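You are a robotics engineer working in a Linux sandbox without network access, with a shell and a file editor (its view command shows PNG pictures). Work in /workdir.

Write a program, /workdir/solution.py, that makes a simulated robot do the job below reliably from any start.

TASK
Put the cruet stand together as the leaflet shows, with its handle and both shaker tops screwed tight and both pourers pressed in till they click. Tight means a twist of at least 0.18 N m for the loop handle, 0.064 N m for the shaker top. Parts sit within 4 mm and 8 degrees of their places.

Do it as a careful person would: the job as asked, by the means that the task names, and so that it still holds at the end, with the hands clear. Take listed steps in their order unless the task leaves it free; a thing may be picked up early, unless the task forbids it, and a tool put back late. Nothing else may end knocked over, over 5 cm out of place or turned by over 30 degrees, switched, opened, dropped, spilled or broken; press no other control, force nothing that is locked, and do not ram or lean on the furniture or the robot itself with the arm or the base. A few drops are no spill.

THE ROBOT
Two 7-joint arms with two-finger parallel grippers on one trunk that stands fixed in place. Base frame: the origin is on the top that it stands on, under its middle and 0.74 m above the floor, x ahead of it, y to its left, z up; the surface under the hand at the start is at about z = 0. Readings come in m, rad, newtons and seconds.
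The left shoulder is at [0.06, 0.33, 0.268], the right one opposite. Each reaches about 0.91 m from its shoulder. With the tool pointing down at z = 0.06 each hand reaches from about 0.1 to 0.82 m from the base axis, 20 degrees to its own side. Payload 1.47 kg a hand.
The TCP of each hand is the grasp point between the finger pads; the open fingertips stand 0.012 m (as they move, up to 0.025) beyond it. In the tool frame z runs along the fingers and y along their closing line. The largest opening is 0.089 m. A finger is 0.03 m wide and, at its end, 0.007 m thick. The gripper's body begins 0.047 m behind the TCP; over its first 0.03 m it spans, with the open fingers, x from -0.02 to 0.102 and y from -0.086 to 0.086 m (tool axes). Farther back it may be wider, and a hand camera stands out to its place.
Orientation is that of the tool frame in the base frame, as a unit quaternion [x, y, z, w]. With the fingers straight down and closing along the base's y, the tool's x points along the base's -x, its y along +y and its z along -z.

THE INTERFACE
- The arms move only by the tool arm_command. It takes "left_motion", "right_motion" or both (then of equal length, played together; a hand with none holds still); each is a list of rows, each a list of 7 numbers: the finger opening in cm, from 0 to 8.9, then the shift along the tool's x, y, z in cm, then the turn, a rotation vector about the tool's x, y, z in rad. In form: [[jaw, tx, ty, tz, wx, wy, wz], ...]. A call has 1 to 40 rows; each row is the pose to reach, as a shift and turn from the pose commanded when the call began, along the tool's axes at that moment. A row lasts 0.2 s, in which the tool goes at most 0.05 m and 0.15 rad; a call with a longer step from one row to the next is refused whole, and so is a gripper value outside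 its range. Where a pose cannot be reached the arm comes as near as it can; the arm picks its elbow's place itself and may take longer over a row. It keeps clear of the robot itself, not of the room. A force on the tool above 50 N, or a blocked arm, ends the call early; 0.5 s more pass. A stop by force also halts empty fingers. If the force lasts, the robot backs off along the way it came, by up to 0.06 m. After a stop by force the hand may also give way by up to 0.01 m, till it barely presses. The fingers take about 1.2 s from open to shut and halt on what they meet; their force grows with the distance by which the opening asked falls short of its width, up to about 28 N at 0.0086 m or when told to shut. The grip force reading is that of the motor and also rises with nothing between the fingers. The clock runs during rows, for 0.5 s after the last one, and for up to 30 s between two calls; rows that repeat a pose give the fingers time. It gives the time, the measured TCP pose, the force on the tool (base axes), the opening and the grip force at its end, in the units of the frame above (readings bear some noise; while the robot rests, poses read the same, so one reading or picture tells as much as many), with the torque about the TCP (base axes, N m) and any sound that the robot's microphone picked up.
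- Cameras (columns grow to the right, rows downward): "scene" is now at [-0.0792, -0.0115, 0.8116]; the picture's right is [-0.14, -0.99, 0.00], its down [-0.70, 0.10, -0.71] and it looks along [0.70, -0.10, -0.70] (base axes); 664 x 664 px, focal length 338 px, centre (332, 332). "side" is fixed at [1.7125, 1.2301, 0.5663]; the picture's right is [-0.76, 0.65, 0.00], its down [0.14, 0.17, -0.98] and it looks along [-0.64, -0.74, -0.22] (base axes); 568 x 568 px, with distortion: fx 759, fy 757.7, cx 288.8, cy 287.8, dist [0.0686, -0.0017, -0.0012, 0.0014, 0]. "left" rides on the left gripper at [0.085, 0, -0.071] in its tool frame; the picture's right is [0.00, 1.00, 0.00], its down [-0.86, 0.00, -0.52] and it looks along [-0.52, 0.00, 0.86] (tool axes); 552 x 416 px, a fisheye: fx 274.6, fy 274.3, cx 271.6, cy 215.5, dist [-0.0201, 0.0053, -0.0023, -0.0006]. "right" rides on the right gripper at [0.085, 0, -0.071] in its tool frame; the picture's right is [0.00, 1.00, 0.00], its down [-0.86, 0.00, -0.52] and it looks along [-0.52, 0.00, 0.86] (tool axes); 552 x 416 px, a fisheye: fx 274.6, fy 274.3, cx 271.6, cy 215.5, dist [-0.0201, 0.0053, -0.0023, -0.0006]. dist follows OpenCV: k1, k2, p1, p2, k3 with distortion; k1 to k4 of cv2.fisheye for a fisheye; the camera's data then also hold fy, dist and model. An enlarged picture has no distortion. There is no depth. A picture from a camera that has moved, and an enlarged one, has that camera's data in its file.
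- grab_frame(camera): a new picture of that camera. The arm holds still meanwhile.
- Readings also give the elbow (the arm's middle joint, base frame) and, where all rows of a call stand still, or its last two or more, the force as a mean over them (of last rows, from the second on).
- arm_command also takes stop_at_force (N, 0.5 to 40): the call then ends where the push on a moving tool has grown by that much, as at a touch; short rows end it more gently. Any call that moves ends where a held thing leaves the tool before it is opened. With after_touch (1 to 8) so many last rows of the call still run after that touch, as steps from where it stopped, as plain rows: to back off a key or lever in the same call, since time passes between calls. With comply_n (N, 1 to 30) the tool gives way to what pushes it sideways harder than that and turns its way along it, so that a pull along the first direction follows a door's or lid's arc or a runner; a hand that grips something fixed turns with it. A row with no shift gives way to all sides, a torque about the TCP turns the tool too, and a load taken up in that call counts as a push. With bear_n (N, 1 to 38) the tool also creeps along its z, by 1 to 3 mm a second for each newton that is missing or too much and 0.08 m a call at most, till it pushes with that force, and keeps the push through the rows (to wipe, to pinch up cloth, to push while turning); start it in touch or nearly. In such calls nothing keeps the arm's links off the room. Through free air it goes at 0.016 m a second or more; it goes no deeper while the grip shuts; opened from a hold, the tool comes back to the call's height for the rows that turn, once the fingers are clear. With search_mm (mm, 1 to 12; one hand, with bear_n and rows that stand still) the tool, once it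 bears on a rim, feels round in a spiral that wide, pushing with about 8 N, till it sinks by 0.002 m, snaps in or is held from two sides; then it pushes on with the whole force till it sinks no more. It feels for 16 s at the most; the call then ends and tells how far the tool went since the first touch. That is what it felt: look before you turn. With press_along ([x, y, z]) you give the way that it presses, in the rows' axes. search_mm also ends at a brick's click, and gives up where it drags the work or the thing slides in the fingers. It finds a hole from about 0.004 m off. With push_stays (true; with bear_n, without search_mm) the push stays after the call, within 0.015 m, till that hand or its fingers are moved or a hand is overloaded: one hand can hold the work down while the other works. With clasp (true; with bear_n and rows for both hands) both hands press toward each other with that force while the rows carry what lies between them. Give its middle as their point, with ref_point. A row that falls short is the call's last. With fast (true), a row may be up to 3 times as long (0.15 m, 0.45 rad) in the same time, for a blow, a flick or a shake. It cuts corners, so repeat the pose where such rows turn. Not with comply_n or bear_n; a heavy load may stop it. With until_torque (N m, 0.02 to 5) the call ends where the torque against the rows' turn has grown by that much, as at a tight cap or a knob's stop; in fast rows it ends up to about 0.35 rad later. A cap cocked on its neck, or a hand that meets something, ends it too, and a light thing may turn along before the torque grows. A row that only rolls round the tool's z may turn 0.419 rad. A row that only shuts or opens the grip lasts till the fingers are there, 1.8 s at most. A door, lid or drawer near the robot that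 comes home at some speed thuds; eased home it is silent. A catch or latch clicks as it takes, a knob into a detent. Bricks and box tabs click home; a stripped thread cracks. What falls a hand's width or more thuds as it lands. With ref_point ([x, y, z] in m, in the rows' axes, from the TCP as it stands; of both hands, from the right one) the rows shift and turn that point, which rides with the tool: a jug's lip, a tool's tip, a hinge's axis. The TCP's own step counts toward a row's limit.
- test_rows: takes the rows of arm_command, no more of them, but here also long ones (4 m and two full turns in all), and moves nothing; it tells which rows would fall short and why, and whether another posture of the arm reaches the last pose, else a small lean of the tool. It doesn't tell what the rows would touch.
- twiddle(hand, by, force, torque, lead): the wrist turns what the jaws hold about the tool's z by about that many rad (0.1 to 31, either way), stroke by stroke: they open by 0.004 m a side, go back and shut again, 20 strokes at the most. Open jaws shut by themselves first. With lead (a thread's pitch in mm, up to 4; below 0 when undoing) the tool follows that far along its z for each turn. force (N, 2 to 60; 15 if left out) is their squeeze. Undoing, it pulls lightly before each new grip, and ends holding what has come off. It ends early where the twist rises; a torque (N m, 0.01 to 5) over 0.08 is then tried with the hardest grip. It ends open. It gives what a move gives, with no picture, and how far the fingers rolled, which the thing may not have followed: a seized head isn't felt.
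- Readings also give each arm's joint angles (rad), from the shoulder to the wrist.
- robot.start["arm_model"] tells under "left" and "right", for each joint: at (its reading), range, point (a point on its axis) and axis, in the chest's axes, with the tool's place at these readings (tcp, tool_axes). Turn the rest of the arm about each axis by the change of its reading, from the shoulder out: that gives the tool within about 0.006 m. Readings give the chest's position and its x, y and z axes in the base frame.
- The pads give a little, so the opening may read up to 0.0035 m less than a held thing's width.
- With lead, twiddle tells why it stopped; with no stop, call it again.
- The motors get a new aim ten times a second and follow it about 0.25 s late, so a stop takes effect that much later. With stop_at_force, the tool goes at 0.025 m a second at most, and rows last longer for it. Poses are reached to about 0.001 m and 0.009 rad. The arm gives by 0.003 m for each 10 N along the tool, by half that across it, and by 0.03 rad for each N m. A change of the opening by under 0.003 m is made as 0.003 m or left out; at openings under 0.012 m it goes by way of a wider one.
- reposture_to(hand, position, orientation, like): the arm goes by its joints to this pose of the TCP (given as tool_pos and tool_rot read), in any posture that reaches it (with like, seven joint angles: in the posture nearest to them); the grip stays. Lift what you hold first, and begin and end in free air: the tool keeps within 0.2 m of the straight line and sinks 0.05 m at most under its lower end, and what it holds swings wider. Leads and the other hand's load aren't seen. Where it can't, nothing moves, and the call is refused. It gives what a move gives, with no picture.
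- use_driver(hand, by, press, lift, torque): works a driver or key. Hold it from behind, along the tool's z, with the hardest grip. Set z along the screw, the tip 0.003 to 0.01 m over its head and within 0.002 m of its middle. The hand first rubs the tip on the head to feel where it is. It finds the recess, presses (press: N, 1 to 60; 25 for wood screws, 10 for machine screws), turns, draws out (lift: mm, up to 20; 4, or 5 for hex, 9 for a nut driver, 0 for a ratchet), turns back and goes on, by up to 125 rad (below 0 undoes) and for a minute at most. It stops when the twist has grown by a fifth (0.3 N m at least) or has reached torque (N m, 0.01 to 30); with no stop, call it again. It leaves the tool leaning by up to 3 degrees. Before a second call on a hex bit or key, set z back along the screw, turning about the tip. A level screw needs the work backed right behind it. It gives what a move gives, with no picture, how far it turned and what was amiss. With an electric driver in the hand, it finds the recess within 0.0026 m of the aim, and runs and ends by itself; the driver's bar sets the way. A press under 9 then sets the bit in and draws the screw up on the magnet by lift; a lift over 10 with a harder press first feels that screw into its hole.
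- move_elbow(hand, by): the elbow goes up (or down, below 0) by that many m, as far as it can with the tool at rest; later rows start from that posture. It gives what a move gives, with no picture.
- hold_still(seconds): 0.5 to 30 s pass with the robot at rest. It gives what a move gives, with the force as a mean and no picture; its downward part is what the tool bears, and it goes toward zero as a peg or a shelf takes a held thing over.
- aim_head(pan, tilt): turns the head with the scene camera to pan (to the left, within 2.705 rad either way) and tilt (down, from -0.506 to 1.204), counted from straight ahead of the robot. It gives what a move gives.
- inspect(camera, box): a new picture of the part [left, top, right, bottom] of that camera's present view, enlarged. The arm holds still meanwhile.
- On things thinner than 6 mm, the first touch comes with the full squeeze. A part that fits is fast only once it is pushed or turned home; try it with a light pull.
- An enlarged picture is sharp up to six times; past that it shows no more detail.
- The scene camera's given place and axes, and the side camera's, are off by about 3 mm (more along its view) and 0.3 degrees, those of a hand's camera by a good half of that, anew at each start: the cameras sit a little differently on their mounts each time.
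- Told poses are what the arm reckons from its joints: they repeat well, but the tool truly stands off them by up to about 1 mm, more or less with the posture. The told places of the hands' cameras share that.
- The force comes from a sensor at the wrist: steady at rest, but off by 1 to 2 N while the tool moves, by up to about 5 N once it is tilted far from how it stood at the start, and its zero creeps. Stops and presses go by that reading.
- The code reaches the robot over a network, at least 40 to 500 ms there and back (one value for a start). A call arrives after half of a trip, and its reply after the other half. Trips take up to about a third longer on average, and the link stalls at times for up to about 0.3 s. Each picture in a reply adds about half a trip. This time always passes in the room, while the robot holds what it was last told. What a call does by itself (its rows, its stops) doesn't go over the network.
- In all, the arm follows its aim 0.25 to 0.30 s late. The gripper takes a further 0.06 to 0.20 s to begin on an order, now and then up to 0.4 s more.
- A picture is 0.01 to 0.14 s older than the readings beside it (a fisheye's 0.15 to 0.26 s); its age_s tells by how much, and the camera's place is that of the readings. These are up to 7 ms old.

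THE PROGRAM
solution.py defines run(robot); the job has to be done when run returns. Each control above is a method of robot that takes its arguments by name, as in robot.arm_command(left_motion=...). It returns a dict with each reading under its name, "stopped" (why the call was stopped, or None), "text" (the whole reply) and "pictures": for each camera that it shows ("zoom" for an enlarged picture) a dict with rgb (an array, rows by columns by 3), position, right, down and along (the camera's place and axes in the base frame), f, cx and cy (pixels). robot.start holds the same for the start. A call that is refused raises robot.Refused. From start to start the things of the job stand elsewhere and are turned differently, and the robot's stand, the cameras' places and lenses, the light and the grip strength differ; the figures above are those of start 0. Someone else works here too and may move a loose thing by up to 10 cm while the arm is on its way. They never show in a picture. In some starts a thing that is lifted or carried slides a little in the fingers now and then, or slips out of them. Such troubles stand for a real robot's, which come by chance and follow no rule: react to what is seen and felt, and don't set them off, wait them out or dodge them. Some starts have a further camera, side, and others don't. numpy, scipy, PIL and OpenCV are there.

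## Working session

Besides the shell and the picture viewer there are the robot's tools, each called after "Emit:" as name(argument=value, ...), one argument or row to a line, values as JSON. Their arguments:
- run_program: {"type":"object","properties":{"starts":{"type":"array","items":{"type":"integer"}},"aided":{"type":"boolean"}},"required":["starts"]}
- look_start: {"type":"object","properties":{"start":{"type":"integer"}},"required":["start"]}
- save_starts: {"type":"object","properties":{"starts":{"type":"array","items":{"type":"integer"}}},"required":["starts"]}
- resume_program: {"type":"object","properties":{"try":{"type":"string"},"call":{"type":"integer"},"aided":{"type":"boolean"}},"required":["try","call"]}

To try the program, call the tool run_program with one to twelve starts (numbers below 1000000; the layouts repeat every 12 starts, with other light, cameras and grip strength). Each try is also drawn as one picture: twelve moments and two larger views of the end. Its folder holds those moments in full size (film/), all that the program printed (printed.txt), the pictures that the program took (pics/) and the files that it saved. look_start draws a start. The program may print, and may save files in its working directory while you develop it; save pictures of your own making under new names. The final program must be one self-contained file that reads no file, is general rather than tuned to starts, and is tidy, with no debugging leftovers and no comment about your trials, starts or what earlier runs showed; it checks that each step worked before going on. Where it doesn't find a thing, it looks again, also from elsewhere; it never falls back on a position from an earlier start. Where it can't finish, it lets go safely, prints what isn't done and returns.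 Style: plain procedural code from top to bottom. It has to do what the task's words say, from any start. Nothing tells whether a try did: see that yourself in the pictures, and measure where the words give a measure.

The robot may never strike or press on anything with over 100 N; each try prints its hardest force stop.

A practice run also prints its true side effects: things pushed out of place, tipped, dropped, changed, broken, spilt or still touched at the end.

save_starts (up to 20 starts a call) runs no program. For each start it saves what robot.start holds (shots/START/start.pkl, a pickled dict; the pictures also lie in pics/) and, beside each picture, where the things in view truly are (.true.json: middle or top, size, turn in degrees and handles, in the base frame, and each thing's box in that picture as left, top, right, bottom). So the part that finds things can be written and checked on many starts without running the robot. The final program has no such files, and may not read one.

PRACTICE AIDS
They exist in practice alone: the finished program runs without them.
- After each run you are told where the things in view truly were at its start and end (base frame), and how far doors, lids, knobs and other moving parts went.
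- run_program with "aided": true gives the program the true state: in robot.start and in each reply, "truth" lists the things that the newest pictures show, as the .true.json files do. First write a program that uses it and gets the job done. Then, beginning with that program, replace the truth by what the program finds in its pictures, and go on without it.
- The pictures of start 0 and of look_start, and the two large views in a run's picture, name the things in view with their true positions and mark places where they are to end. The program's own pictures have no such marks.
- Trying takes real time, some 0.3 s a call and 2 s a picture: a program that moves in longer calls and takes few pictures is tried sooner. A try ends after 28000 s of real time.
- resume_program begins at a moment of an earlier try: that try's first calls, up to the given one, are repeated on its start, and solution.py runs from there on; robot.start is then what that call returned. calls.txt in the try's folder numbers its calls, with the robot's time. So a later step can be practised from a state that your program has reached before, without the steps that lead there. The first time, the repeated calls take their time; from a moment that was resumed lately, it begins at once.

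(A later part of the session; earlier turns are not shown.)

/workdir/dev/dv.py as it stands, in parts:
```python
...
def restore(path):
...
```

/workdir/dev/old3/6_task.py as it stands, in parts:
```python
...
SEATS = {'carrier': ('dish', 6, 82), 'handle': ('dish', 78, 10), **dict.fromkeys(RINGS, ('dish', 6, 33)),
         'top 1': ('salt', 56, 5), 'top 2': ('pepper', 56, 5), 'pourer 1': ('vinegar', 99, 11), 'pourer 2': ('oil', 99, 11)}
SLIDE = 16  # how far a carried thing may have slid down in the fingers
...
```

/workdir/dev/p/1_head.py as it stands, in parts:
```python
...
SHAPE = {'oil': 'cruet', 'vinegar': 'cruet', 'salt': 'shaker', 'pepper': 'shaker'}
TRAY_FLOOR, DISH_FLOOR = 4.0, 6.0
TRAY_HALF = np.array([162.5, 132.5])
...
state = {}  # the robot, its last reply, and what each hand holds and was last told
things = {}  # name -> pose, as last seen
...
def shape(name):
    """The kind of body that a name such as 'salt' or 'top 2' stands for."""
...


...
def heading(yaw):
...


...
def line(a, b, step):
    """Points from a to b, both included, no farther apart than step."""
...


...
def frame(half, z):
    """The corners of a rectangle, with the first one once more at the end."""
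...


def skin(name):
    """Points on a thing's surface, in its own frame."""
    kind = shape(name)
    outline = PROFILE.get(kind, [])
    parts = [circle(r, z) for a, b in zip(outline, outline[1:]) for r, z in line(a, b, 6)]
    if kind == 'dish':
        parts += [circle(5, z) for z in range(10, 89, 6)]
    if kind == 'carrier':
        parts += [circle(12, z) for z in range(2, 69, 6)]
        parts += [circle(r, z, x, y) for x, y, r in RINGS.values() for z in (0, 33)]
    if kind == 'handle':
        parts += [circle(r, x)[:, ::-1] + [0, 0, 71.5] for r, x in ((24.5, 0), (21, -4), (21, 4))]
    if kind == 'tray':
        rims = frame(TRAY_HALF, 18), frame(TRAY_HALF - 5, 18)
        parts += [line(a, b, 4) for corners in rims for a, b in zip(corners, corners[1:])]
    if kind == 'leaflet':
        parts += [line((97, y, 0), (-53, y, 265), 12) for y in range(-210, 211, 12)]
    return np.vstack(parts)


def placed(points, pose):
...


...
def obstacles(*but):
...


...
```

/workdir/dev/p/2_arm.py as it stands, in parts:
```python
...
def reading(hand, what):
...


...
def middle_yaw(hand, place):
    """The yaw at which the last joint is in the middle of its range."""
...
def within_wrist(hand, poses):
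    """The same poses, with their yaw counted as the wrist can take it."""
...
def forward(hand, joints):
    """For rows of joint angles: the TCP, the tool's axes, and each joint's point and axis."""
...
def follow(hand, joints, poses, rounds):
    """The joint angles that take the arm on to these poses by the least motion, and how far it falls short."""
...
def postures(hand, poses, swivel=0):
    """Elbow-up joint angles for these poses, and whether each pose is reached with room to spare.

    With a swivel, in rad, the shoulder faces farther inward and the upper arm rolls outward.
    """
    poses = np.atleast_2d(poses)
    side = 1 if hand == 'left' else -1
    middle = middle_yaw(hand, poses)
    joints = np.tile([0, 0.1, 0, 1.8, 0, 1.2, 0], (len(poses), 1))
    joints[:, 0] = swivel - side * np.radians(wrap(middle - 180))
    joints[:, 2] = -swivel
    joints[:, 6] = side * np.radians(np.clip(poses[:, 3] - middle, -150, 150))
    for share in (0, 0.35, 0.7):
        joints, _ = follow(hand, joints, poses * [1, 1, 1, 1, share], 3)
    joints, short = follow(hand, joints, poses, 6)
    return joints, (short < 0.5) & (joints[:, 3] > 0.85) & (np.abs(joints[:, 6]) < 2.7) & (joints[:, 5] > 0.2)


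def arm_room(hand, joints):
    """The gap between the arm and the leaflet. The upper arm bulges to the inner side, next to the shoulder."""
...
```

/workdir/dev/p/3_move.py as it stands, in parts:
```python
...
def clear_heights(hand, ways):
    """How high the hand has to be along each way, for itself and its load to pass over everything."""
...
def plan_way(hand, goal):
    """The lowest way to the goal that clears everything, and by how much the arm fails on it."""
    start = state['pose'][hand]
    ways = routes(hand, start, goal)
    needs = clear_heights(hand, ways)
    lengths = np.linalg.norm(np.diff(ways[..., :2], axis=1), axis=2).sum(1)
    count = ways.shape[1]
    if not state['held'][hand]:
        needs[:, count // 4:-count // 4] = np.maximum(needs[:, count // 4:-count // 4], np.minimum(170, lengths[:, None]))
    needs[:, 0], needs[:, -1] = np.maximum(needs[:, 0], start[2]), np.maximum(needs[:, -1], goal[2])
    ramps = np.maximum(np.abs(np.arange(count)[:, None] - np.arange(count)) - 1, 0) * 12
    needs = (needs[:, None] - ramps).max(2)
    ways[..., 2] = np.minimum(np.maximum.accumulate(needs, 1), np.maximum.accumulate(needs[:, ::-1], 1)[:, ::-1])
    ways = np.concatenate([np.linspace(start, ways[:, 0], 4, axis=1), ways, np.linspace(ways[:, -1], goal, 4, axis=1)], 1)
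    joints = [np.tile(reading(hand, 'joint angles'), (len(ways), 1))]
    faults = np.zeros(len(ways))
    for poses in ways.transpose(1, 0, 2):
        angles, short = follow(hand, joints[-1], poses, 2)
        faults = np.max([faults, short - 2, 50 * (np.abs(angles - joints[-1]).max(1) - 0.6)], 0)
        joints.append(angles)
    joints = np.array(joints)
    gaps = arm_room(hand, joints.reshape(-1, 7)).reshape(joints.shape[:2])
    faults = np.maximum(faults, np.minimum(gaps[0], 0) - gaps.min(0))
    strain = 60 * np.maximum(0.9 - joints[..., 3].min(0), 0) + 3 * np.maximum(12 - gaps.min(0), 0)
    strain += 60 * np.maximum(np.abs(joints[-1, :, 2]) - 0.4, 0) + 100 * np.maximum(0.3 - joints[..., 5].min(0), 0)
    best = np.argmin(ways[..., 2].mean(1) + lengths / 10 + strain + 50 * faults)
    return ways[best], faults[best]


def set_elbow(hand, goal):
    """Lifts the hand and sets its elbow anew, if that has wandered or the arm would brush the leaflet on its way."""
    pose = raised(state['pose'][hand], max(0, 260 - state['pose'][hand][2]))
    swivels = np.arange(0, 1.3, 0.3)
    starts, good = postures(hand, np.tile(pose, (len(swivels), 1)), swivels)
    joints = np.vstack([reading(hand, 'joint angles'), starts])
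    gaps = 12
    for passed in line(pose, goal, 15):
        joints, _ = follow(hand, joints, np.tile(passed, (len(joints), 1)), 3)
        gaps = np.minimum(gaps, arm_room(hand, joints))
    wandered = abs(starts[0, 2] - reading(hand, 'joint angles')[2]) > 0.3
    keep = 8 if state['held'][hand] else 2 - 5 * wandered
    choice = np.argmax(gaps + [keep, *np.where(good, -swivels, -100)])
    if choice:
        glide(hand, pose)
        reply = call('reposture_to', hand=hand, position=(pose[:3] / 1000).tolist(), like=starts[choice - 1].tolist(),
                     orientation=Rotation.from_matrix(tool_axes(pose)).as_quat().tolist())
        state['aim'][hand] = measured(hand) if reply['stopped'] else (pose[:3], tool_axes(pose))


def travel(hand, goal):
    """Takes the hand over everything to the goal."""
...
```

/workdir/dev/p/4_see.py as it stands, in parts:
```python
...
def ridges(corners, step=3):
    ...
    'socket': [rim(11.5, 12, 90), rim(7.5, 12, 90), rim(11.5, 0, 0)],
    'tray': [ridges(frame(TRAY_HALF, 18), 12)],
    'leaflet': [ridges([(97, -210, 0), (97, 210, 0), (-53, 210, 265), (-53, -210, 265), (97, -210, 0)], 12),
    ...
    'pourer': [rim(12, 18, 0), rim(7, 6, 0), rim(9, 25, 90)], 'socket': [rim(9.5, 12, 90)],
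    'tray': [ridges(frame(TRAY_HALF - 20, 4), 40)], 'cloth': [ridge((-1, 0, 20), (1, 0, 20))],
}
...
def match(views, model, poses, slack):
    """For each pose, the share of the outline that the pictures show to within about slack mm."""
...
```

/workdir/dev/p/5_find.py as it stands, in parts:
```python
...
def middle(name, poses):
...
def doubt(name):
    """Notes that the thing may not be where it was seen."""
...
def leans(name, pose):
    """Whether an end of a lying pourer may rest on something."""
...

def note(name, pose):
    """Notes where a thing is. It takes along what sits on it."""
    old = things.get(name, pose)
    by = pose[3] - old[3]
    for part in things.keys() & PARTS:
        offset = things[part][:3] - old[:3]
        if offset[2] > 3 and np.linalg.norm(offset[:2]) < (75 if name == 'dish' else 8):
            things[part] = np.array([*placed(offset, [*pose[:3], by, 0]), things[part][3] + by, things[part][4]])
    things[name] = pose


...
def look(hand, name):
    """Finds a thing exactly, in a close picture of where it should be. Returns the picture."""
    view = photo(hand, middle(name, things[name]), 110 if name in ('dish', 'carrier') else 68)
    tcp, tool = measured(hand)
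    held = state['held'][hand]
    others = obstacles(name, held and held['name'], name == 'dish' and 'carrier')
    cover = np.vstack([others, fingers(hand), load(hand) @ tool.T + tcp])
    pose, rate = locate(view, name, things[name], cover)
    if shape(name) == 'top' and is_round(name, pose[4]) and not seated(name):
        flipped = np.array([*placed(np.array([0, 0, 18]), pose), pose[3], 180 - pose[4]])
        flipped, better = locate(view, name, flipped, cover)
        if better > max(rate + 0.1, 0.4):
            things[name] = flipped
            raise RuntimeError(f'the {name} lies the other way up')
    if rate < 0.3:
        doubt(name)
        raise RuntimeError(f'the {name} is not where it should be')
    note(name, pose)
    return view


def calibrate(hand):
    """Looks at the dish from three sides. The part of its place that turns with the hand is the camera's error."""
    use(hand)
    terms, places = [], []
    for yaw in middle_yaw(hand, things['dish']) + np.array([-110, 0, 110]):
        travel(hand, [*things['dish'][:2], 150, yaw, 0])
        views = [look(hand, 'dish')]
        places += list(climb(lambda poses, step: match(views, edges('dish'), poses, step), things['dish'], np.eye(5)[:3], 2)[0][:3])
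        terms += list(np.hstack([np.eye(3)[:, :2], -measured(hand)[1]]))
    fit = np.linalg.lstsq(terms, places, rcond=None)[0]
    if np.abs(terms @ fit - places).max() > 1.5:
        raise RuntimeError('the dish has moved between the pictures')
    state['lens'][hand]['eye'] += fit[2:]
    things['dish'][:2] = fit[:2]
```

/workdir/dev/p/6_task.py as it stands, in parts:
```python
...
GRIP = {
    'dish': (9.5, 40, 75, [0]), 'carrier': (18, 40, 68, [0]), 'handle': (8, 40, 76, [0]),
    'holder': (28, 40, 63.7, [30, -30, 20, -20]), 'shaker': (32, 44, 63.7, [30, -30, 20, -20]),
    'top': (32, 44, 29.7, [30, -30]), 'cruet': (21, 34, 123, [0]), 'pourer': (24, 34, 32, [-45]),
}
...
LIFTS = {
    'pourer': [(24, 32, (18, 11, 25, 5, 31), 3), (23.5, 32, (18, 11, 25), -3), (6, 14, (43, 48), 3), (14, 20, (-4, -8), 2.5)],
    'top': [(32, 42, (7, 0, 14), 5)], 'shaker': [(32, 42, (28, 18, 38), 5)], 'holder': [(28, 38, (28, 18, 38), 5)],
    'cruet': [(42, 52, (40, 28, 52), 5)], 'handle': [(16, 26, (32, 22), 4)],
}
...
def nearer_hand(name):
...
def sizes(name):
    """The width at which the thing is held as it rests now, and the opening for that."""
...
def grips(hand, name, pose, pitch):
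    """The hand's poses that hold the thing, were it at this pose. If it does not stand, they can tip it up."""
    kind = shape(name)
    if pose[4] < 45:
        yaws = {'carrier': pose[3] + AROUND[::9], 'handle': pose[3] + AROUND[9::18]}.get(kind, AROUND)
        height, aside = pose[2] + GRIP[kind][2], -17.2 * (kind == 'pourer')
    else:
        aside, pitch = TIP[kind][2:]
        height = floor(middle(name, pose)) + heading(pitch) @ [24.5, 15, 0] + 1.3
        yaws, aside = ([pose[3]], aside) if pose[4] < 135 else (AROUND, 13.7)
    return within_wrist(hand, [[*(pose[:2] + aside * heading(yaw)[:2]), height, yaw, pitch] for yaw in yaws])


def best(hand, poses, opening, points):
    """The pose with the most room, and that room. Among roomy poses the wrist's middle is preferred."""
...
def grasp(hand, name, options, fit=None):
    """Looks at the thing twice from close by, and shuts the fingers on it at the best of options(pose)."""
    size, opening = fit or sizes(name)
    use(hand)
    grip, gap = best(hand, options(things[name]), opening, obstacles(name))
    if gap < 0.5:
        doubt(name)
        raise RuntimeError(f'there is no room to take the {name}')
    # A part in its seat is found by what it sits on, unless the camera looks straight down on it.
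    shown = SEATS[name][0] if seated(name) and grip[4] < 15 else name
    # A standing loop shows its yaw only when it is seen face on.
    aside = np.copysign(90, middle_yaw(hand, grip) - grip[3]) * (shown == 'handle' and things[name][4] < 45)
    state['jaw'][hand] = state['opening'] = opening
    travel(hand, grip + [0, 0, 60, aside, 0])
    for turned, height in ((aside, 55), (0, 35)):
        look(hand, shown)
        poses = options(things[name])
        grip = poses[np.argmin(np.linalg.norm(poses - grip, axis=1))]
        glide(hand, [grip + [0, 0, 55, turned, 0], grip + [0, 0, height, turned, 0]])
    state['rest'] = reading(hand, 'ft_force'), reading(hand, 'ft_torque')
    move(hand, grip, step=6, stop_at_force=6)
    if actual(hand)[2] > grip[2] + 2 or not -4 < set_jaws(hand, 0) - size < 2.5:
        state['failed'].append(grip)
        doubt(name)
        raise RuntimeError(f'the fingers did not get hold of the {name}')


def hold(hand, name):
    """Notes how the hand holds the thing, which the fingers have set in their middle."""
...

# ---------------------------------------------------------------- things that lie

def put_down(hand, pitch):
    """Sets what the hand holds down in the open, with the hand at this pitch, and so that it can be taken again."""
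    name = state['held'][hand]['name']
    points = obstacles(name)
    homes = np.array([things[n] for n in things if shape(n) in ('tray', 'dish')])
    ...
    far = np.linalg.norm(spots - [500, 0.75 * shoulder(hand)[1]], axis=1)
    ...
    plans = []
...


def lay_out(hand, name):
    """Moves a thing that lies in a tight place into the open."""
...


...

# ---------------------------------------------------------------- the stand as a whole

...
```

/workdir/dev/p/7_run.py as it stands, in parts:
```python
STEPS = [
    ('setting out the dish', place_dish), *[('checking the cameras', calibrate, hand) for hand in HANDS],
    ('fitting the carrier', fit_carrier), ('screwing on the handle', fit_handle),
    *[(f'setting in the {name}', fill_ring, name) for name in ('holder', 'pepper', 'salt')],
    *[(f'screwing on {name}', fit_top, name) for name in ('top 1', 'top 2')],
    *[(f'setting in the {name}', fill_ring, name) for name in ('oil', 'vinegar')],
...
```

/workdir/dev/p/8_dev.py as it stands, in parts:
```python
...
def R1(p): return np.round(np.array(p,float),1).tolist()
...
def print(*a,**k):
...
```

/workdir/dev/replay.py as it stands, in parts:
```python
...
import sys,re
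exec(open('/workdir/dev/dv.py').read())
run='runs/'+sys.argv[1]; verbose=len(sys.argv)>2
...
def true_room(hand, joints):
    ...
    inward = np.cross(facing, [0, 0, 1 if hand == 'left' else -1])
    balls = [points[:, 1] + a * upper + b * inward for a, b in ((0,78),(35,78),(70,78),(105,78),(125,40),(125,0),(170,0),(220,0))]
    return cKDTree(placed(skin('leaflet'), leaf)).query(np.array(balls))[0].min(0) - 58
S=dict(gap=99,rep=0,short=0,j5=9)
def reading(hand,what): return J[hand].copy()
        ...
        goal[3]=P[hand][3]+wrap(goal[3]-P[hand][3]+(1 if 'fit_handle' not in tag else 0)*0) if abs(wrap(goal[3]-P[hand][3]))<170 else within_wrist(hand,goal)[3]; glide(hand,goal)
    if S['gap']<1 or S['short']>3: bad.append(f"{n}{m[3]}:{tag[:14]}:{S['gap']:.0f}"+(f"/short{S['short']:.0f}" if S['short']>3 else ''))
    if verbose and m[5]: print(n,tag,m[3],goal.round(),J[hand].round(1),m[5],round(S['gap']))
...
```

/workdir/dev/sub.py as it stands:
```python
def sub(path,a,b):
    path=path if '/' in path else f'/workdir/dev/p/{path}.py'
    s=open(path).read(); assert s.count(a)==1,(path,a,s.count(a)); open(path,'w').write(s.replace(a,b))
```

View /tmp/m.png

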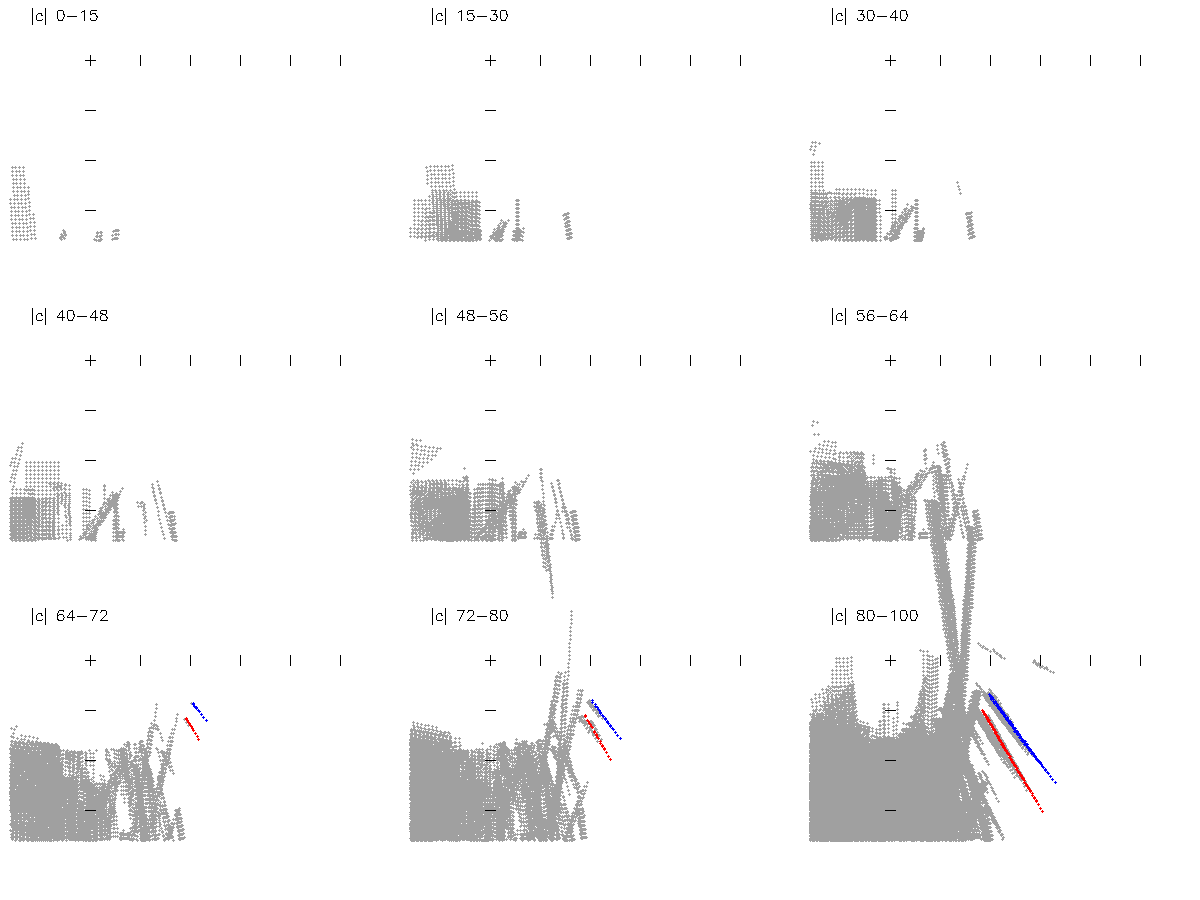

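```bash
cd /workdir; cat > /tmp/e.py <<'E'
exec(open('/workdir/dev/sub.py').read())
sub('1_head',"TRAY_FLOOR, DISH_FLOOR = 4.0, 6.0","TRAY_FLOOR, TRAY_RIM, DISH_FLOOR = 4.0, 18.0, 6.0")
sub('1_head',"rims = frame(TRAY_HALF, 18), frame(TRAY_HALF - 5, 18)","rims = frame(TRAY_HALF, TRAY_RIM), frame(TRAY_HALF - 5, TRAY_RIM)")
sub('4_see',"ridges(frame(TRAY_HALF, 18), 12)","ridges(frame(TRAY_HALF, TRAY_RIM), 12)")
sub('4_see',"ridges(frame(TRAY_HALF - 20, 4), 40)","ridges(frame(TRAY_HALF - 20, TRAY_FLOOR), 40)")
sub('1_head',"""    if kind == 'leaflet':
        parts += [line((97, y, 0), (-53, y, 265), 12)""","""    if kind == 'leaflet':  # with a margin on top, where an arm could come down on it
        parts += [line((97, y, 0), (-53, y, 280), 12)""")
sub('2_arm',"(short < 0.5) & (joints[:, 3] > 0.85) & (np.abs(joints[:, 6]) < 2.7) & (joints[:, 5] > 0.2)",
 "(short < 0.5) & (np.abs(joints[:, 3] - 1.85) < 1) & (joints[:, 5] > 0.25) & (np.abs(joints[:, 6]) < 2.7)")
sub('3_move',"""    needs = clear_heights(hand, ways)
    lengths = np.linalg.norm(np.diff(ways[..., :2], axis=1), axis=2).sum(1)
    count = ways.shape[1]
    if not state['held'][hand]:
        needs[:, count // 4:-count // 4] = np.maximum(needs[:, count // 4:-count // 4], np.minimum(170, lengths[:, None]))
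""","""    lengths = np.linalg.norm(np.diff(ways[..., :2], axis=1), axis=2).sum(1)
    # A load is carried low. Each way is also tried high up, where the wrist is bent more and does not flip.
    levels = np.append(np.minimum(0 if state['held'][hand] else 170, lengths), np.full(len(ways), 250))
    ways, needs, lengths = [np.concatenate([rows, rows]) for rows in (ways, clear_heights(hand, ways), lengths)]
    count = ways.shape[1]
    needs[:, count // 4:-count // 4] = np.maximum(needs[:, count // 4:-count // 4], levels[:, None])
""")
sub('3_move',"100 * np.maximum(0.3 - joints[..., 5].min(0), 0)","800 * np.maximum(0.3 - joints[..., 5].min(0), 0)")
sub('3_move','''    """Lifts the hand and sets its elbow anew, if that has wandered or the arm would brush the leaflet on its way."""''',
'''    """Lifts the hand and sets the arm's posture anew, if that has wandered or would do badly on the way to the goal."""''')
sub('3_move',"""    gaps = 12
    for passed in line(pose, goal, 15):
        joints, _ = follow(hand, joints, np.tile(passed, (len(joints), 1)), 3)
        gaps = np.minimum(gaps, arm_room(hand, joints))
    wandered = abs(starts[0, 2] - reading(hand, 'joint angles')[2]) > 0.3
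    keep = 8 if state['held'][hand] else 2 - 5 * wandered
""","""    wandered, flipped = np.abs(joints[0] - joints[1])[[2, 4]] > [0.3, 1.5]
    gaps = 12
    for passed in line(pose, goal, 15):
        joints, short = follow(hand, joints, np.tile(passed, (len(joints), 1)), 3)
        gaps = np.minimum(gaps, np.minimum(arm_room(hand, joints), 12) - short)
    keep = 8 if state['held'][hand] else 2 - 5 * wandered - 50 * flipped
""")
sub('5_find','''    """Finds a thing exactly, in a close picture of where it should be. Returns the picture."""''','''    """Finds a thing exactly, in a close picture of where it should be. Returns the picture, and whether it is beyond doubt."""''')
sub('5_find',"""    note(name, pose)
    return view
""","""    note(name, pose)
    if rate > 0.45:
        state['doubts'] = [(other, place) for other, place in state['doubts'] if other != name or far(place)]
    return view, rate > 0.45
""".replace("far(place)","np.linalg.norm(place - middle(name, pose)) > 15"))
sub('5_find',"views = [look(hand, 'dish')]","views = [look(hand, 'dish')[0]]")
sub('6_task',"""        doubt(name)
        raise RuntimeError(f'there is no room to take the {name}')""","""        doubt(name)
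        travel(hand, [*things[name][:2], 210, middle_yaw(hand, things[name]), 0])
        look(hand, name)
        raise RuntimeError(f'there is no room to take the {name}')""")
sub('6_task',"""        look(hand, shown)
""","""        sure = look(hand, shown)[1]
""")
sub('6_task',"""        state['failed'].append(grip)
        doubt(name)
""","""        state['failed'].append(grip)
        if not sure:
            doubt(name)
""")
sub('6_task',"(23.5, 32, (18, 11, 25), -3), ","")
sub('6_task',"-17.2 * (kind == 'pourer')","24.3 * np.sin(np.radians(pitch)) * (kind == 'pourer')")
s=open('/workdir/dev/p/6_task.py').read()
a=s.index('def lay_out'); b=s.index('# ---------------------------------------------------------------- the stand as a whole')
new='''def take_lying(hand, name):
    """Takes a lying thing from straight above. Next to a rim, the fingers stay over it and roll the thing clear as they shut."""
    def options(pose, places, depth, aside=0):
        return within_wrist(hand, [[*(placed(np.array([0, aside, along]), pose) + [0, 0, 24.3 - depth]), pose[3] + flip, 0]
                                   for along in places for flip in (0, 180)])
    pose, points, lifts = things[name], obstacles(name), LIFTS[shape(name)]
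    size, opening, places, depth = lifts[0]
    depth = min(depth, middle(name, pose)[2] - TRAY_RIM - 1.5)
    aside = max((12, -12), key=lambda y: cKDTree(points).query(placed(np.array([0, y, places[0]]), pose))[0])
    lifts = [lifts[0], (np.sqrt(size ** 2 - 4 * min(depth, 0) ** 2), opening + 24, places, depth, aside), *lifts[1:]]
    gaps = [best(hand, options(pose, *where), opening, points)[1] for _, opening, *where in lifts]
    size, opening, *where = lifts[np.argmax(np.minimum(gaps, 4))]
    grasp(hand, name, lambda pose: options(pose, *where), (size, opening))


def make_ready(hand, name):
    """Moves a part from a tight place into the open, and stands it up. A pourer is tipped up only on its way."""
    for _ in range(2):
        pose, points, pitches = things[name], obstacles(name), GRIP[shape(name)][3]
        gap = max(best(hand, grips(hand, name, pose, pitch), sizes(name)[1], points)[1] for pitch in pitches)
        if 45 < pose[4] < 135 and (gap < 3 or leans(name, pose)):
            take_lying(hand, name)
            put_down(hand, name, 0)
        elif pose[4] < 45 and gap < 3 and pitches[0]:
            grasp(hand, name, lambda pose: grips(hand, name, pose, 0))
            put_down(hand, name, 0)
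        if pose[4] < 45 or shape(name) == 'pourer':
            return
        grasp(hand, name, lambda pose: grips(hand, name, pose, 0))
        put_down(hand, name, state['pose'][hand][4] - 90)


'''
open('/workdir/dev/p/6_task.py','w').write(s[:a]+new+s[b:])
sub('6_task','''def put_down(hand, pitch):
    """Sets what the hand holds down in the open, with the hand at this pitch, and so that it can be taken again."""
    name = state['held'][hand]['name']
''','''def put_down(hand, name, pitch):
    """Sets the part that has just been taken down in the open, with the hand at this pitch, so that it can be taken again."""
    hold(hand, name)
''')
sub('6_task',"things that lie\n","things that lie, or stand in a tight place\n")
E
python3 /tmp/e.py; cat > /tmp/t.py <<'E'
exec(open('/workdir/dev/dv.py').read())
def grasp(hand,name,options,fit=None):
    print('   grasp',name,fit,*[R1(x) for x in best(hand,options(things[name]),(fit or sizes(name))[1],obstacles(name))])
def put_down(hand,name,pitch): print('   put_down',pitch); raise StopIteration
seen=set()
for f in sorted(glob.glob('runs/03[4-7]_*/a*.pkl')):
    k=restore(f); state['failed']=[]
    if len(fitted)!=9: continue
    for name in ('pourer 1','pourer 2'):
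        key=(f.split('/')[1],name)
        if key in seen: continue
        seen.add(key); print(key,R1(things[name]))
        try: make_ready(nearer_hand(name),name)
        except StopIteration: pass
E
python3 /tmp/t.py
```

```text
('034_start1', 'pourer 1') [406.6, 394.7, 16.0, 70.9, 90.0]
   grasp pourer 1 (24, 32) [416.8, 424.0, 37.3, 250.9, 0.0] 29.5
   put_down 0
('034_start1', 'pourer 2') [632.5, 578.4, 12.0, 174.8, 90.0]
   grasp pourer 2 (6, 14) [584.7, 582.8, 33.3, 174.8, 0.0] -3.7
   put_down 0
('034_start11', 'pourer 1') [414.4, 416.9, 16.0, 12.4, 90.0]
   grasp pourer 1 (np.float64(22.956480566497994), 56) [421.9, 406.2, 43.8, 192.4, 0.0] 7.3
   put_down 0
('034_start11', 'pourer 2') [491.5, 483.0, 8.2, 325.1, 78.0]
   grasp pourer 2 (np.float64(18.69082475065783), 56) [523.2, 475.6, 46.5, 145.1, 0.0] 7.6
   put_down 0
('034_start2', 'pourer 1') [597.6, 270.6, 14.6, 104.6, 85.5]
   grasp pourer 1 (24, 32) [596.3, 275.4, 36.3, 104.6, 0.0] 6.3
   put_down 0
('034_start2', 'pourer 2') [578.2, 245.7, 16.0, 307.5, 90.0]
   grasp pourer 2 (24, 32) [597.1, 221.1, 37.3, 127.5, 0.0] 21.3
   put_down 0
('034_start5', 'pourer 1') [561.2, 272.8, 16.0, 324.0, 90.0]
   grasp pourer 1 (24, 32) [586.3, 254.6, 37.3, 144.0, 0.0] 15.4
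   put_down 0
('034_start5', 'pourer 2') [645.2, 291.1, 16.0, -5.2, 90.0]
   grasp pourer 2 (np.float64(22.956480566497994), 56) [675.0, 276.4, 43.8, 174.8, 0.0] 6.5
   put_down 0
('034_start6', 'pourer 1') [414.0, 343.6, 16.0, 212.2, 90.0]
   grasp pourer 1 (24, 32) [409.8, 341.0, 37.3, 212.2, 0.0] 25.1
   put_down 0
('034_start6', 'pourer 2') [459.5, 495.7, 7.5, 236.6, 75.8]
   grasp pourer 2 (np.float64(18.660946300079377), 56) [433.0, 477.2, 47.0, 236.6, 0.0] 8.1
   put_down 0
('034_start8', 'pourer 1') [621.7, 338.4, 7.5, 284.6, 75.8]
   grasp pourer 1 (24, 32) [622.9, 333.8, 30.1, 104.6, 0.0] 7.4
   put_down 0
('034_start8', 'pourer 2') [480.3, 123.7, 16.0, 89.2, 90.0]
('034_start9', 'pourer 1') [466.6, 340.2, 9.2, 234.4, 81.0]
   grasp pourer 1 (24, 32) [463.7, 336.2, 31.3, 234.4, 0.0] 4.2
   put_down 0
('034_start9', 'pourer 2') [514.4, 244.0, 16.0, 302.2, 90.0]
   grasp pourer 2 (np.float64(22.956480566497994), 56) [520.8, 211.4, 43.8, 122.2, 0.0] 6.9
   put_down 0Traceback (most recent call last):
  File "/tmp/t.py", line 7, in <module>
    k=restore(f); state['failed']=[]
  File "<string>", line 9, in restore
TypeError: tuple indices must be integers or slices, not str
```

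```bash
cd /workdir; cat > /tmp/u.py <<'E'
exec(open('/workdir/dev/dv.py').read())
import re
def local(hand,joints,leaf):
    _, _, points, axes = forward(hand, joints[None]); points=points[0]; axes=axes[0]
    upper = axes[2] * np.sign(((points[3] - points[1]) * axes[2]).sum())
    facing = heading(np.degrees(joints[0]) * (-1 if hand == 'left' else 1))
    inward = np.cross(facing, [0, 0, 1 if hand == 'left' else -1])
    c=np.cross(upper,inward); c*=np.sign(c@facing)
    P=placed(np.vstack([line((97, y, 0), (-53, y, 265), 4) for y in range(-210, 211, 4)]),leaf)
    return (P-points[1])@np.array([upper,inward,c]).T
TRUE={1:(169,5,-1),6:(169,2,-3),7:(176,-6,3),11:(164,15,-2)}
free=[];hit=[];tags=[];htags=[]
for run in sorted(glob.glob('runs/037_*'))+['runs/034_start11','runs/034_start6']:
    lay=int(run.split('start')[1])%12
    if lay not in TRUE: continue
    ks=sorted(glob.glob(run+'/a*.pkl')); k=restore(ks[2]); t=TRUE[lay]; leaf=np.array([t[0],t[1],0,t[2],0.]); print(run,R1(things['leaflet']),t)
    L=[m for m in (re.match(r'#(\d+) \d+ (\S+) ([lr]) (\[.*?\]) F.*? w[\d.]+ ?(\[.*?\])(.*)',l) for l in open(run+'/log.txt')) if m]
    for m in L:
        h='left' if m[3]=='l' else 'right'; j=np.array(eval(m[5]))
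        if arm_room(h,j[None])[0]>25: continue
        P=local(h,j,leaf); P=P[(P[:,0]>-80)&(P[:,0]<260)&(np.abs(P[:,2])<100)&(P[:,1]<180)]
        if not len(P): continue
        if 'leant' in m[6] and m[1]!='486': hit.append(P); htags.append((run[-7:],m[1]))
        elif 'leant' not in m[6] and '037' in run: free.append(P); tags.append((run[-7:],m[1],j[:3].tolist()))
def gap(P,a0,b0,a1,b1,r):
    A=np.array([a0,b0,0]);B=np.array([a1,b1,0]); t=np.clip((P-A)@(B-A)/((B-A)@(B-A)),0,1)
    d=np.linalg.norm(P-A-t[:,None]*(B-A),axis=1); return d.min()-r, P[d.argmin()]
for par in [(0,65,150,10,69),(0,70,150,10,69),(0,60,150,20,69),(10,70,130,20,68)]:
    g=[gap(P,*par) for P in free]; o=np.argsort([x[0] for x in g])
    print(par,'hits',[(t,R1(gap(P,*par)[0]),gap(P,*par)[1].round().tolist()) for t,P in zip(htags,hit)])
    print('    free',[(tags[i],R1(g[i][0]),g[i][1].round().tolist()) for i in o[:5]])
pickle.dump((free,hit,tags,htags),open('/tmp/arm.pkl','wb'))
E
python3 /tmp/u.py
```

```text
runs/037_start25 [167.0, 2.0, 0.0, -1.0, 0.0] (169, 5, -1)
runs/037_start30 [167.0, -7.0, 0.0, -2.6, 0.0] (169, 2, -3)
runs/037_start31 [167.0, -4.5, 0.0, 3.4, 0.0] (176, -6, 3)
runs/037_start35 [161.0, 16.5, 0.0, -1.2, 0.0] (164, 15, -2)
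runs/034_start11 [162.5, 16.5, 0.0, -1.8, 0.0] (164, 15, -2)
runs/034_start6 [169.0, 3.5, 0.0, -2.6, 0.0] (169, 2, -3)
(0, 65, 150, 10, 69) hits [(('start25', '484'), -0.3, [96.0, 56.0, 64.0]), (('start25', '485'), -0.3, [96.0, 56.0, 64.0]), (('start25', '534'), -3.4, [103.0, 42.0, 64.0]), (('start11', '361'), 6.4, [-3.0, 97.0, 68.0]), (('_start6', '388'), 2.8, [19.0, 130.0, 23.0])]
    free [(('start25', '535', [0.76, 1.04, -0.5]), -3.4, [103.0, 42.0, 64.0]), (('start35', '342', [-0.06, -0.9, -0.1]), -2.3, [-43.0, 107.0, 30.0]), (('start35', '261', [0.01, -0.59, -0.36]), 1.4, [-35.0, 103.0, 48.0]), (('start25', '533', [0.78, 0.98, -0.52]), 2.4, [100.0, 40.0, 71.0]), (('start35', '409', [0.27, 0.78, 0.18]), 3.1, [57.0, 84.0, 62.0])]
(0, 70, 150, 10, 69) hits [(('start25', '484'), -1.0, [96.0, 56.0, 64.0]), (('start25', '485'), -1.0, [96.0, 56.0, 64.0]), (('start25', '534'), -3.8, [103.0, 42.0, 64.0]), (('start11', '361'), 4.5, [-3.0, 97.0, 68.0]), (('_start6', '388'), -1.7, [19.0, 130.0, 23.0])]
    free [(('start35', '342', [-0.06, -0.9, -0.1]), -5.3, [-43.0, 107.0, 30.0]), (('start25', '535', [0.76, 1.04, -0.5]), -3.8, [103.0, 42.0, 64.0]), (('start35', '261', [0.01, -0.59, -0.36]), -1.2, [-35.0, 103.0, 48.0]), (('start35', '408', [0.27, 0.78, 0.18]), 1.5, [57.0, 84.0, 62.0]), (('start35', '407', [0.27, 0.78, 0.18]), 1.5, [57.0, 84.0, 62.0])]
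(0, 60, 150, 20, 69) hits [(('start25', '484'), -1.6, [96.0, 56.0, 64.0]), (('start25', '485'), -1.6, [96.0, 56.0, 64.0]), (('start25', '534'), -4.3, [103.0, 42.0, 64.0]), (('start11', '361'), 8.7, [-3.0, 97.0, 68.0]), (('_start6', '388'), 7.3, [19.0, 130.0, 23.0])]
    free [(('start25', '535', [0.76, 1.04, -0.5]), -4.3, [103.0, 42.0, 64.0]), (('start35', '342', [-0.06, -0.9, -0.1]), 0.9, [-43.0, 107.0, 30.0]), (('start25', '533', [0.78, 0.98, -0.52]), 1.8, [100.0, 40.0, 71.0]), (('start25', '483', [0.65, 0.96, -0.32]), 2.7, [94.0, 55.0, 69.0]), (('start35', '407', [0.27, 0.78, 0.18]), 3.4, [57.0, 84.0, 62.0])]
(10, 70, 130, 20, 68) hits [(('start25', '484'), -0.8, [96.0, 56.0, 64.0]), (('start25', '485'), -0.8, [96.0, 56.0, 64.0]), (('start25', '534'), -3.2, [103.0, 42.0, 64.0]), (('start11', '361'), 6.6, [-3.0, 97.0, 68.0]), (('_start6', '388'), -2.9, [19.0, 130.0, 23.0])]
    free [(('start25', '535', [0.76, 1.04, -0.5]), -3.2, [103.0, 42.0, 64.0]), (('start35', '408', [0.27, 0.78, 0.18]), 1.0, [57.0, 84.0, 62.0]), (('start35', '401', [0.27, 0.78, 0.18]), 1.0, [57.0, 84.0, 62.0]), (('start35', '407', [0.27, 0.78, 0.18]), 1.0, [57.0, 84.0, 62.0]), (('start35', '409', [0.27, 0.78, 0.18]), 1.0, [57.0, 84.0, 62.0])]
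```

```bash
cd /workdir; cat > /tmp/e.py <<'E'
exec(open('/workdir/dev/sub.py').read())
sub('1_head',"""    if kind == 'leaflet':  # with a margin on top, where an arm could come down on it
        parts += [line((97, y, 0), (-53, y, 280), 12)""","""    if kind == 'leaflet':
        parts += [line((97, y, 0), (-53, y, 265), 12)""")
sub('2_arm',"""    balls = [points[:, 1] + a * upper + b * inward for a, b in
             ((0, 78), (35, 78), (70, 78), (105, 78), (125, 40), (125, 0), (170, 0), (220, 0))]
""","""    balls = [points[:, 1] + a * upper + max(0, 69 - 0.38 * a) * inward for a in range(5, 240, 26)]
""")
sub('2_arm',"min(0) - 58","min(0) - 70")
sub('6_task',"opening + 24, places, depth, aside)","opening + 24, places[:1], depth, aside)")
s=open('/workdir/dev/replay.py').read()
s=s.replace("[points[:, 1] + a * upper + b * inward for a, b in ((0,78),(35,78),(70,78),(105,78),(125,40),(125,0),(170,0),(220,0))]","[points[:, 1] + a * upper + max(0, 69 - 0.38 * a) * inward for a in range(5, 240, 26)]").replace("min(0) - 58","min(0) - 69")
s=s.replace("if S['gap']<1 or S['short']>3:","if S['gap']<1 or S['short']>3 or S['j5']<0.15:").replace("""if S['short']>3 else ''))""","""if S['short']>3 else '')+(f"/j5 {S['j5']:.1f}" if S['j5']<.15 else ''))""")
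open('/workdir/dev/replay.py','w').write(s)
E
python3 /tmp/e.py; sed -i "s#runs/03\[4-7\]_\*/a\*.pkl#runs/03[47]_*/a*.pkl#" /tmp/t.py; python3 /tmp/t.py | paste -sd' ' | sed 's/(.03/\n&/g; s/np.float64//g; s/\(\.[0-9]\)[0-9]\{5,\}/\1/g; s/   */ /g'
```

```text
('034_start1', 'pourer 1') [406.6, 394.7, 16.0, 70.9, 90.0] grasp pourer 1 (24, 32) [416.8, 424.0, 37.3, 250.9, 0.0] 29.5 put_down 0 
('034_start1', 'pourer 2') [632.5, 578.4, 12.0, 174.8, 90.0] grasp pourer 2 (6, 14) [584.7, 582.8, 33.3, 174.8, 0.0] 5.2 put_down 0 
('034_start11', 'pourer 1') [414.4, 416.9, 16.0, 12.4, 90.0] grasp pourer 1 ((22.9), 56) [434.6, 409.0, 43.8, 192.4, 0.0] 5.7 put_down 0 
('034_start11', 'pourer 2') [491.5, 483.0, 8.2, 325.1, 78.0] grasp pourer 2 ((18.6), 56) [512.8, 482.8, 43.8, 145.1, 0.0] 4.9 put_down 0 
('034_start2', 'pourer 1') [597.6, 270.6, 14.6, 104.6, 85.5] grasp pourer 1 (24, 32) [596.3, 275.4, 36.3, 104.6, 0.0] 6.3 put_down 0 
('034_start2', 'pourer 2') [578.2, 245.7, 16.0, 307.5, 90.0] grasp pourer 2 (24, 32) [597.1, 221.1, 37.3, 127.5, 0.0] 21.3 put_down 0 
('034_start5', 'pourer 1') [561.2, 272.8, 16.0, 324.0, 90.0] grasp pourer 1 (24, 32) [586.3, 254.6, 37.3, 144.0, 0.0] 15.4 put_down 0 
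('034_start5', 'pourer 2') [645.2, 291.1, 16.0, -5.2, 90.0] grasp pourer 2 ((22.9), 56) [662.1, 277.6, 43.8, 174.8, 0.0] 5.3 put_down 0 
('034_start6', 'pourer 1') [414.0, 343.6, 16.0, 212.2, 90.0] grasp pourer 1 (24, 32) [409.8, 341.0, 37.3, 212.2, 0.0] 25.1 put_down 0 
('034_start6', 'pourer 2') [459.5, 495.7, 7.5, 236.6, 75.8] grasp pourer 2 ((18.6), 56) [439.9, 487.7, 43.8, 236.6, 0.0] 4.9 put_down 0 
('034_start8', 'pourer 1') [621.7, 338.4, 7.5, 284.6, 75.8] grasp pourer 1 (24, 32) [622.9, 333.8, 30.1, 104.6, 0.0] 7.4 put_down 0 
('034_start8', 'pourer 2') [480.3, 123.7, 16.0, 89.2, 90.0] 
('034_start9', 'pourer 1') [466.6, 340.2, 9.2, 234.4, 81.0] grasp pourer 1 (24, 32) [463.7, 336.2, 31.3, 234.4, 0.0] 4.2 put_down 0 
('034_start9', 'pourer 2') [514.4, 244.0, 16.0, 302.2, 90.0] grasp pourer 2 ((22.9), 56) [513.8, 222.4, 43.8, 122.2, 0.0] 6.9 put_down 0 
('037_start25', 'pourer 1') [634.8, 574.6, 12.0, 174.8, 90.0] grasp pourer 1 (6, 14) [587.0, 579.0, 33.3, 174.8, 0.0] 6.2 put_down 0 
('037_start25', 'pourer 2') [410.1, 393.1, 16.0, 70.1, 90.0] grasp pourer 2 (24, 32) [420.7, 422.2, 37.3, 250.1, 0.0] 31.4 put_down 0 
('037_start27', 'pourer 1') [471.4, 157.8, 16.0, 144.4, 90.0] grasp pourer 1 (24, 32) [462.4, 164.2, 37.3, 144.4, 0.0] 36.8 put_down 0 
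('037_start27', 'pourer 2') [538.4, 214.9, 16.0, 275.2, 90.0] 
('037_start28', 'pourer 1') [461.3, 294.5, 15.5, 327.4, 88.5] grasp pourer 1 ((22.9), 56) [470.0, 274.7, 43.8, 147.4, 0.0] 4.9 put_down 0 
('037_start28', 'pourer 2') [641.1, 153.2, 16.0, 59.6, 90.0] 
('037_start30', 'pourer 1') [415.9, 339.2, 16.0, 212.6, 90.0] grasp pourer 1 (24, 32) [411.7, 336.5, 37.3, 212.6, 0.0] 25.1 put_down 0 
('037_start30', 'pourer 2') [462.5, 491.7, 7.8, 235.5, 76.5] grasp pourer 2 ((18.6), 56) [442.7, 484.1, 43.8, 235.5, 0.0] 4.9 put_down 0 
('037_start32', 'pourer 1') [622.9, 339.0, 7.5, 284.6, 75.8] grasp pourer 1 (24, 32) [624.2, 334.3, 30.1, 104.6, 0.0] 5.7 put_down 0 
('037_start32', 'pourer 2') [480.9, 124.0, 16.0, 88.1, 90.0] 
('037_start34', 'pourer 1') [530.7, 145.1, 16.0, 144.8, 90.0] grasp pourer 1 (24, 32) [521.7, 151.5, 37.3, 144.8, 0.0] 40.0 put_down 0 
('037_start34', 'pourer 2') [444.4, 246.6, 15.5, 296.6, 88.5] grasp pourer 2 ((22.9), 56) [441.8, 225.2, 43.8, 116.6, 0.0] 5.2 put_down 0 
('037_start35', 'pourer 1') [417.2, 419.9, 16.0, 12.4, 90.0] grasp pourer 1 ((22.9), 56) [437.3, 412.0, 43.8, 192.4, 0.0] 6.0 put_down 0 
('037_start35', 'pourer 2') [491.1, 482.9, 9.4, 325.9, 81.8] grasp pourer 2 ((18.7), 56) [512.6, 482.8, 43.8, 145.9, 0.0] 4.9 put_down 0
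```

```bash
cd /workdir; for s in 31 35 25 30; do python3 dev/replay.py 037_start$s; done
```

```text
runs/037_start31 repostures 1013 j0 err rms/max 0.22 0.95 0 
runs/037_start35 repostures 2057 j0 err rms/max 0.23 2.1 10 339l:grasp<insert:35/j5 0.0 340l:grasp<insert:59/j5 -0.2 341l:set_jaws<grasp:79/j5 -0.2 344l:travel<deliver:-6/j5 -0.1 374l:fit_top<attemp:1 385l:fit_top<attemp:1 401l:fit_top<attemp:1 407l:fit_top<attemp:1 408l:fit_top<attemp:1 409l:set_jaws<fit_t:1
runs/037_start25 repostures 1021 j0 err rms/max 0.09 0.35 3 534l:grasp<insert:-4 535l:set_jaws<grasp:-4 536l:travel<deliver:-4
runs/037_start30 repostures 1019 j0 err rms/max 0.1 0.31 0 
```

```bash
cd /workdir; cat dev/build.sh; cat > dev/p/9_exp.py <<'E'


def trial(name):
    make_ready(nearer_hand(name), name)
STEPS[:] = [('a', trial, 'pourer 1'), ('b', trial, 'pourer 2')]
E
bash dev/build.sh 8_dev 9_exp
```

```text
cd /workdir; cat dev/p/1_head.py dev/p/2_arm.py dev/p/3_move.py dev/p/4_see.py dev/p/5_find.py dev/p/6_task.py dev/p/7_run.py > solution.py
for f in "$@"; do cat dev/p/$f.py >> solution.py; done; python3 -m py_compile solution.py
```

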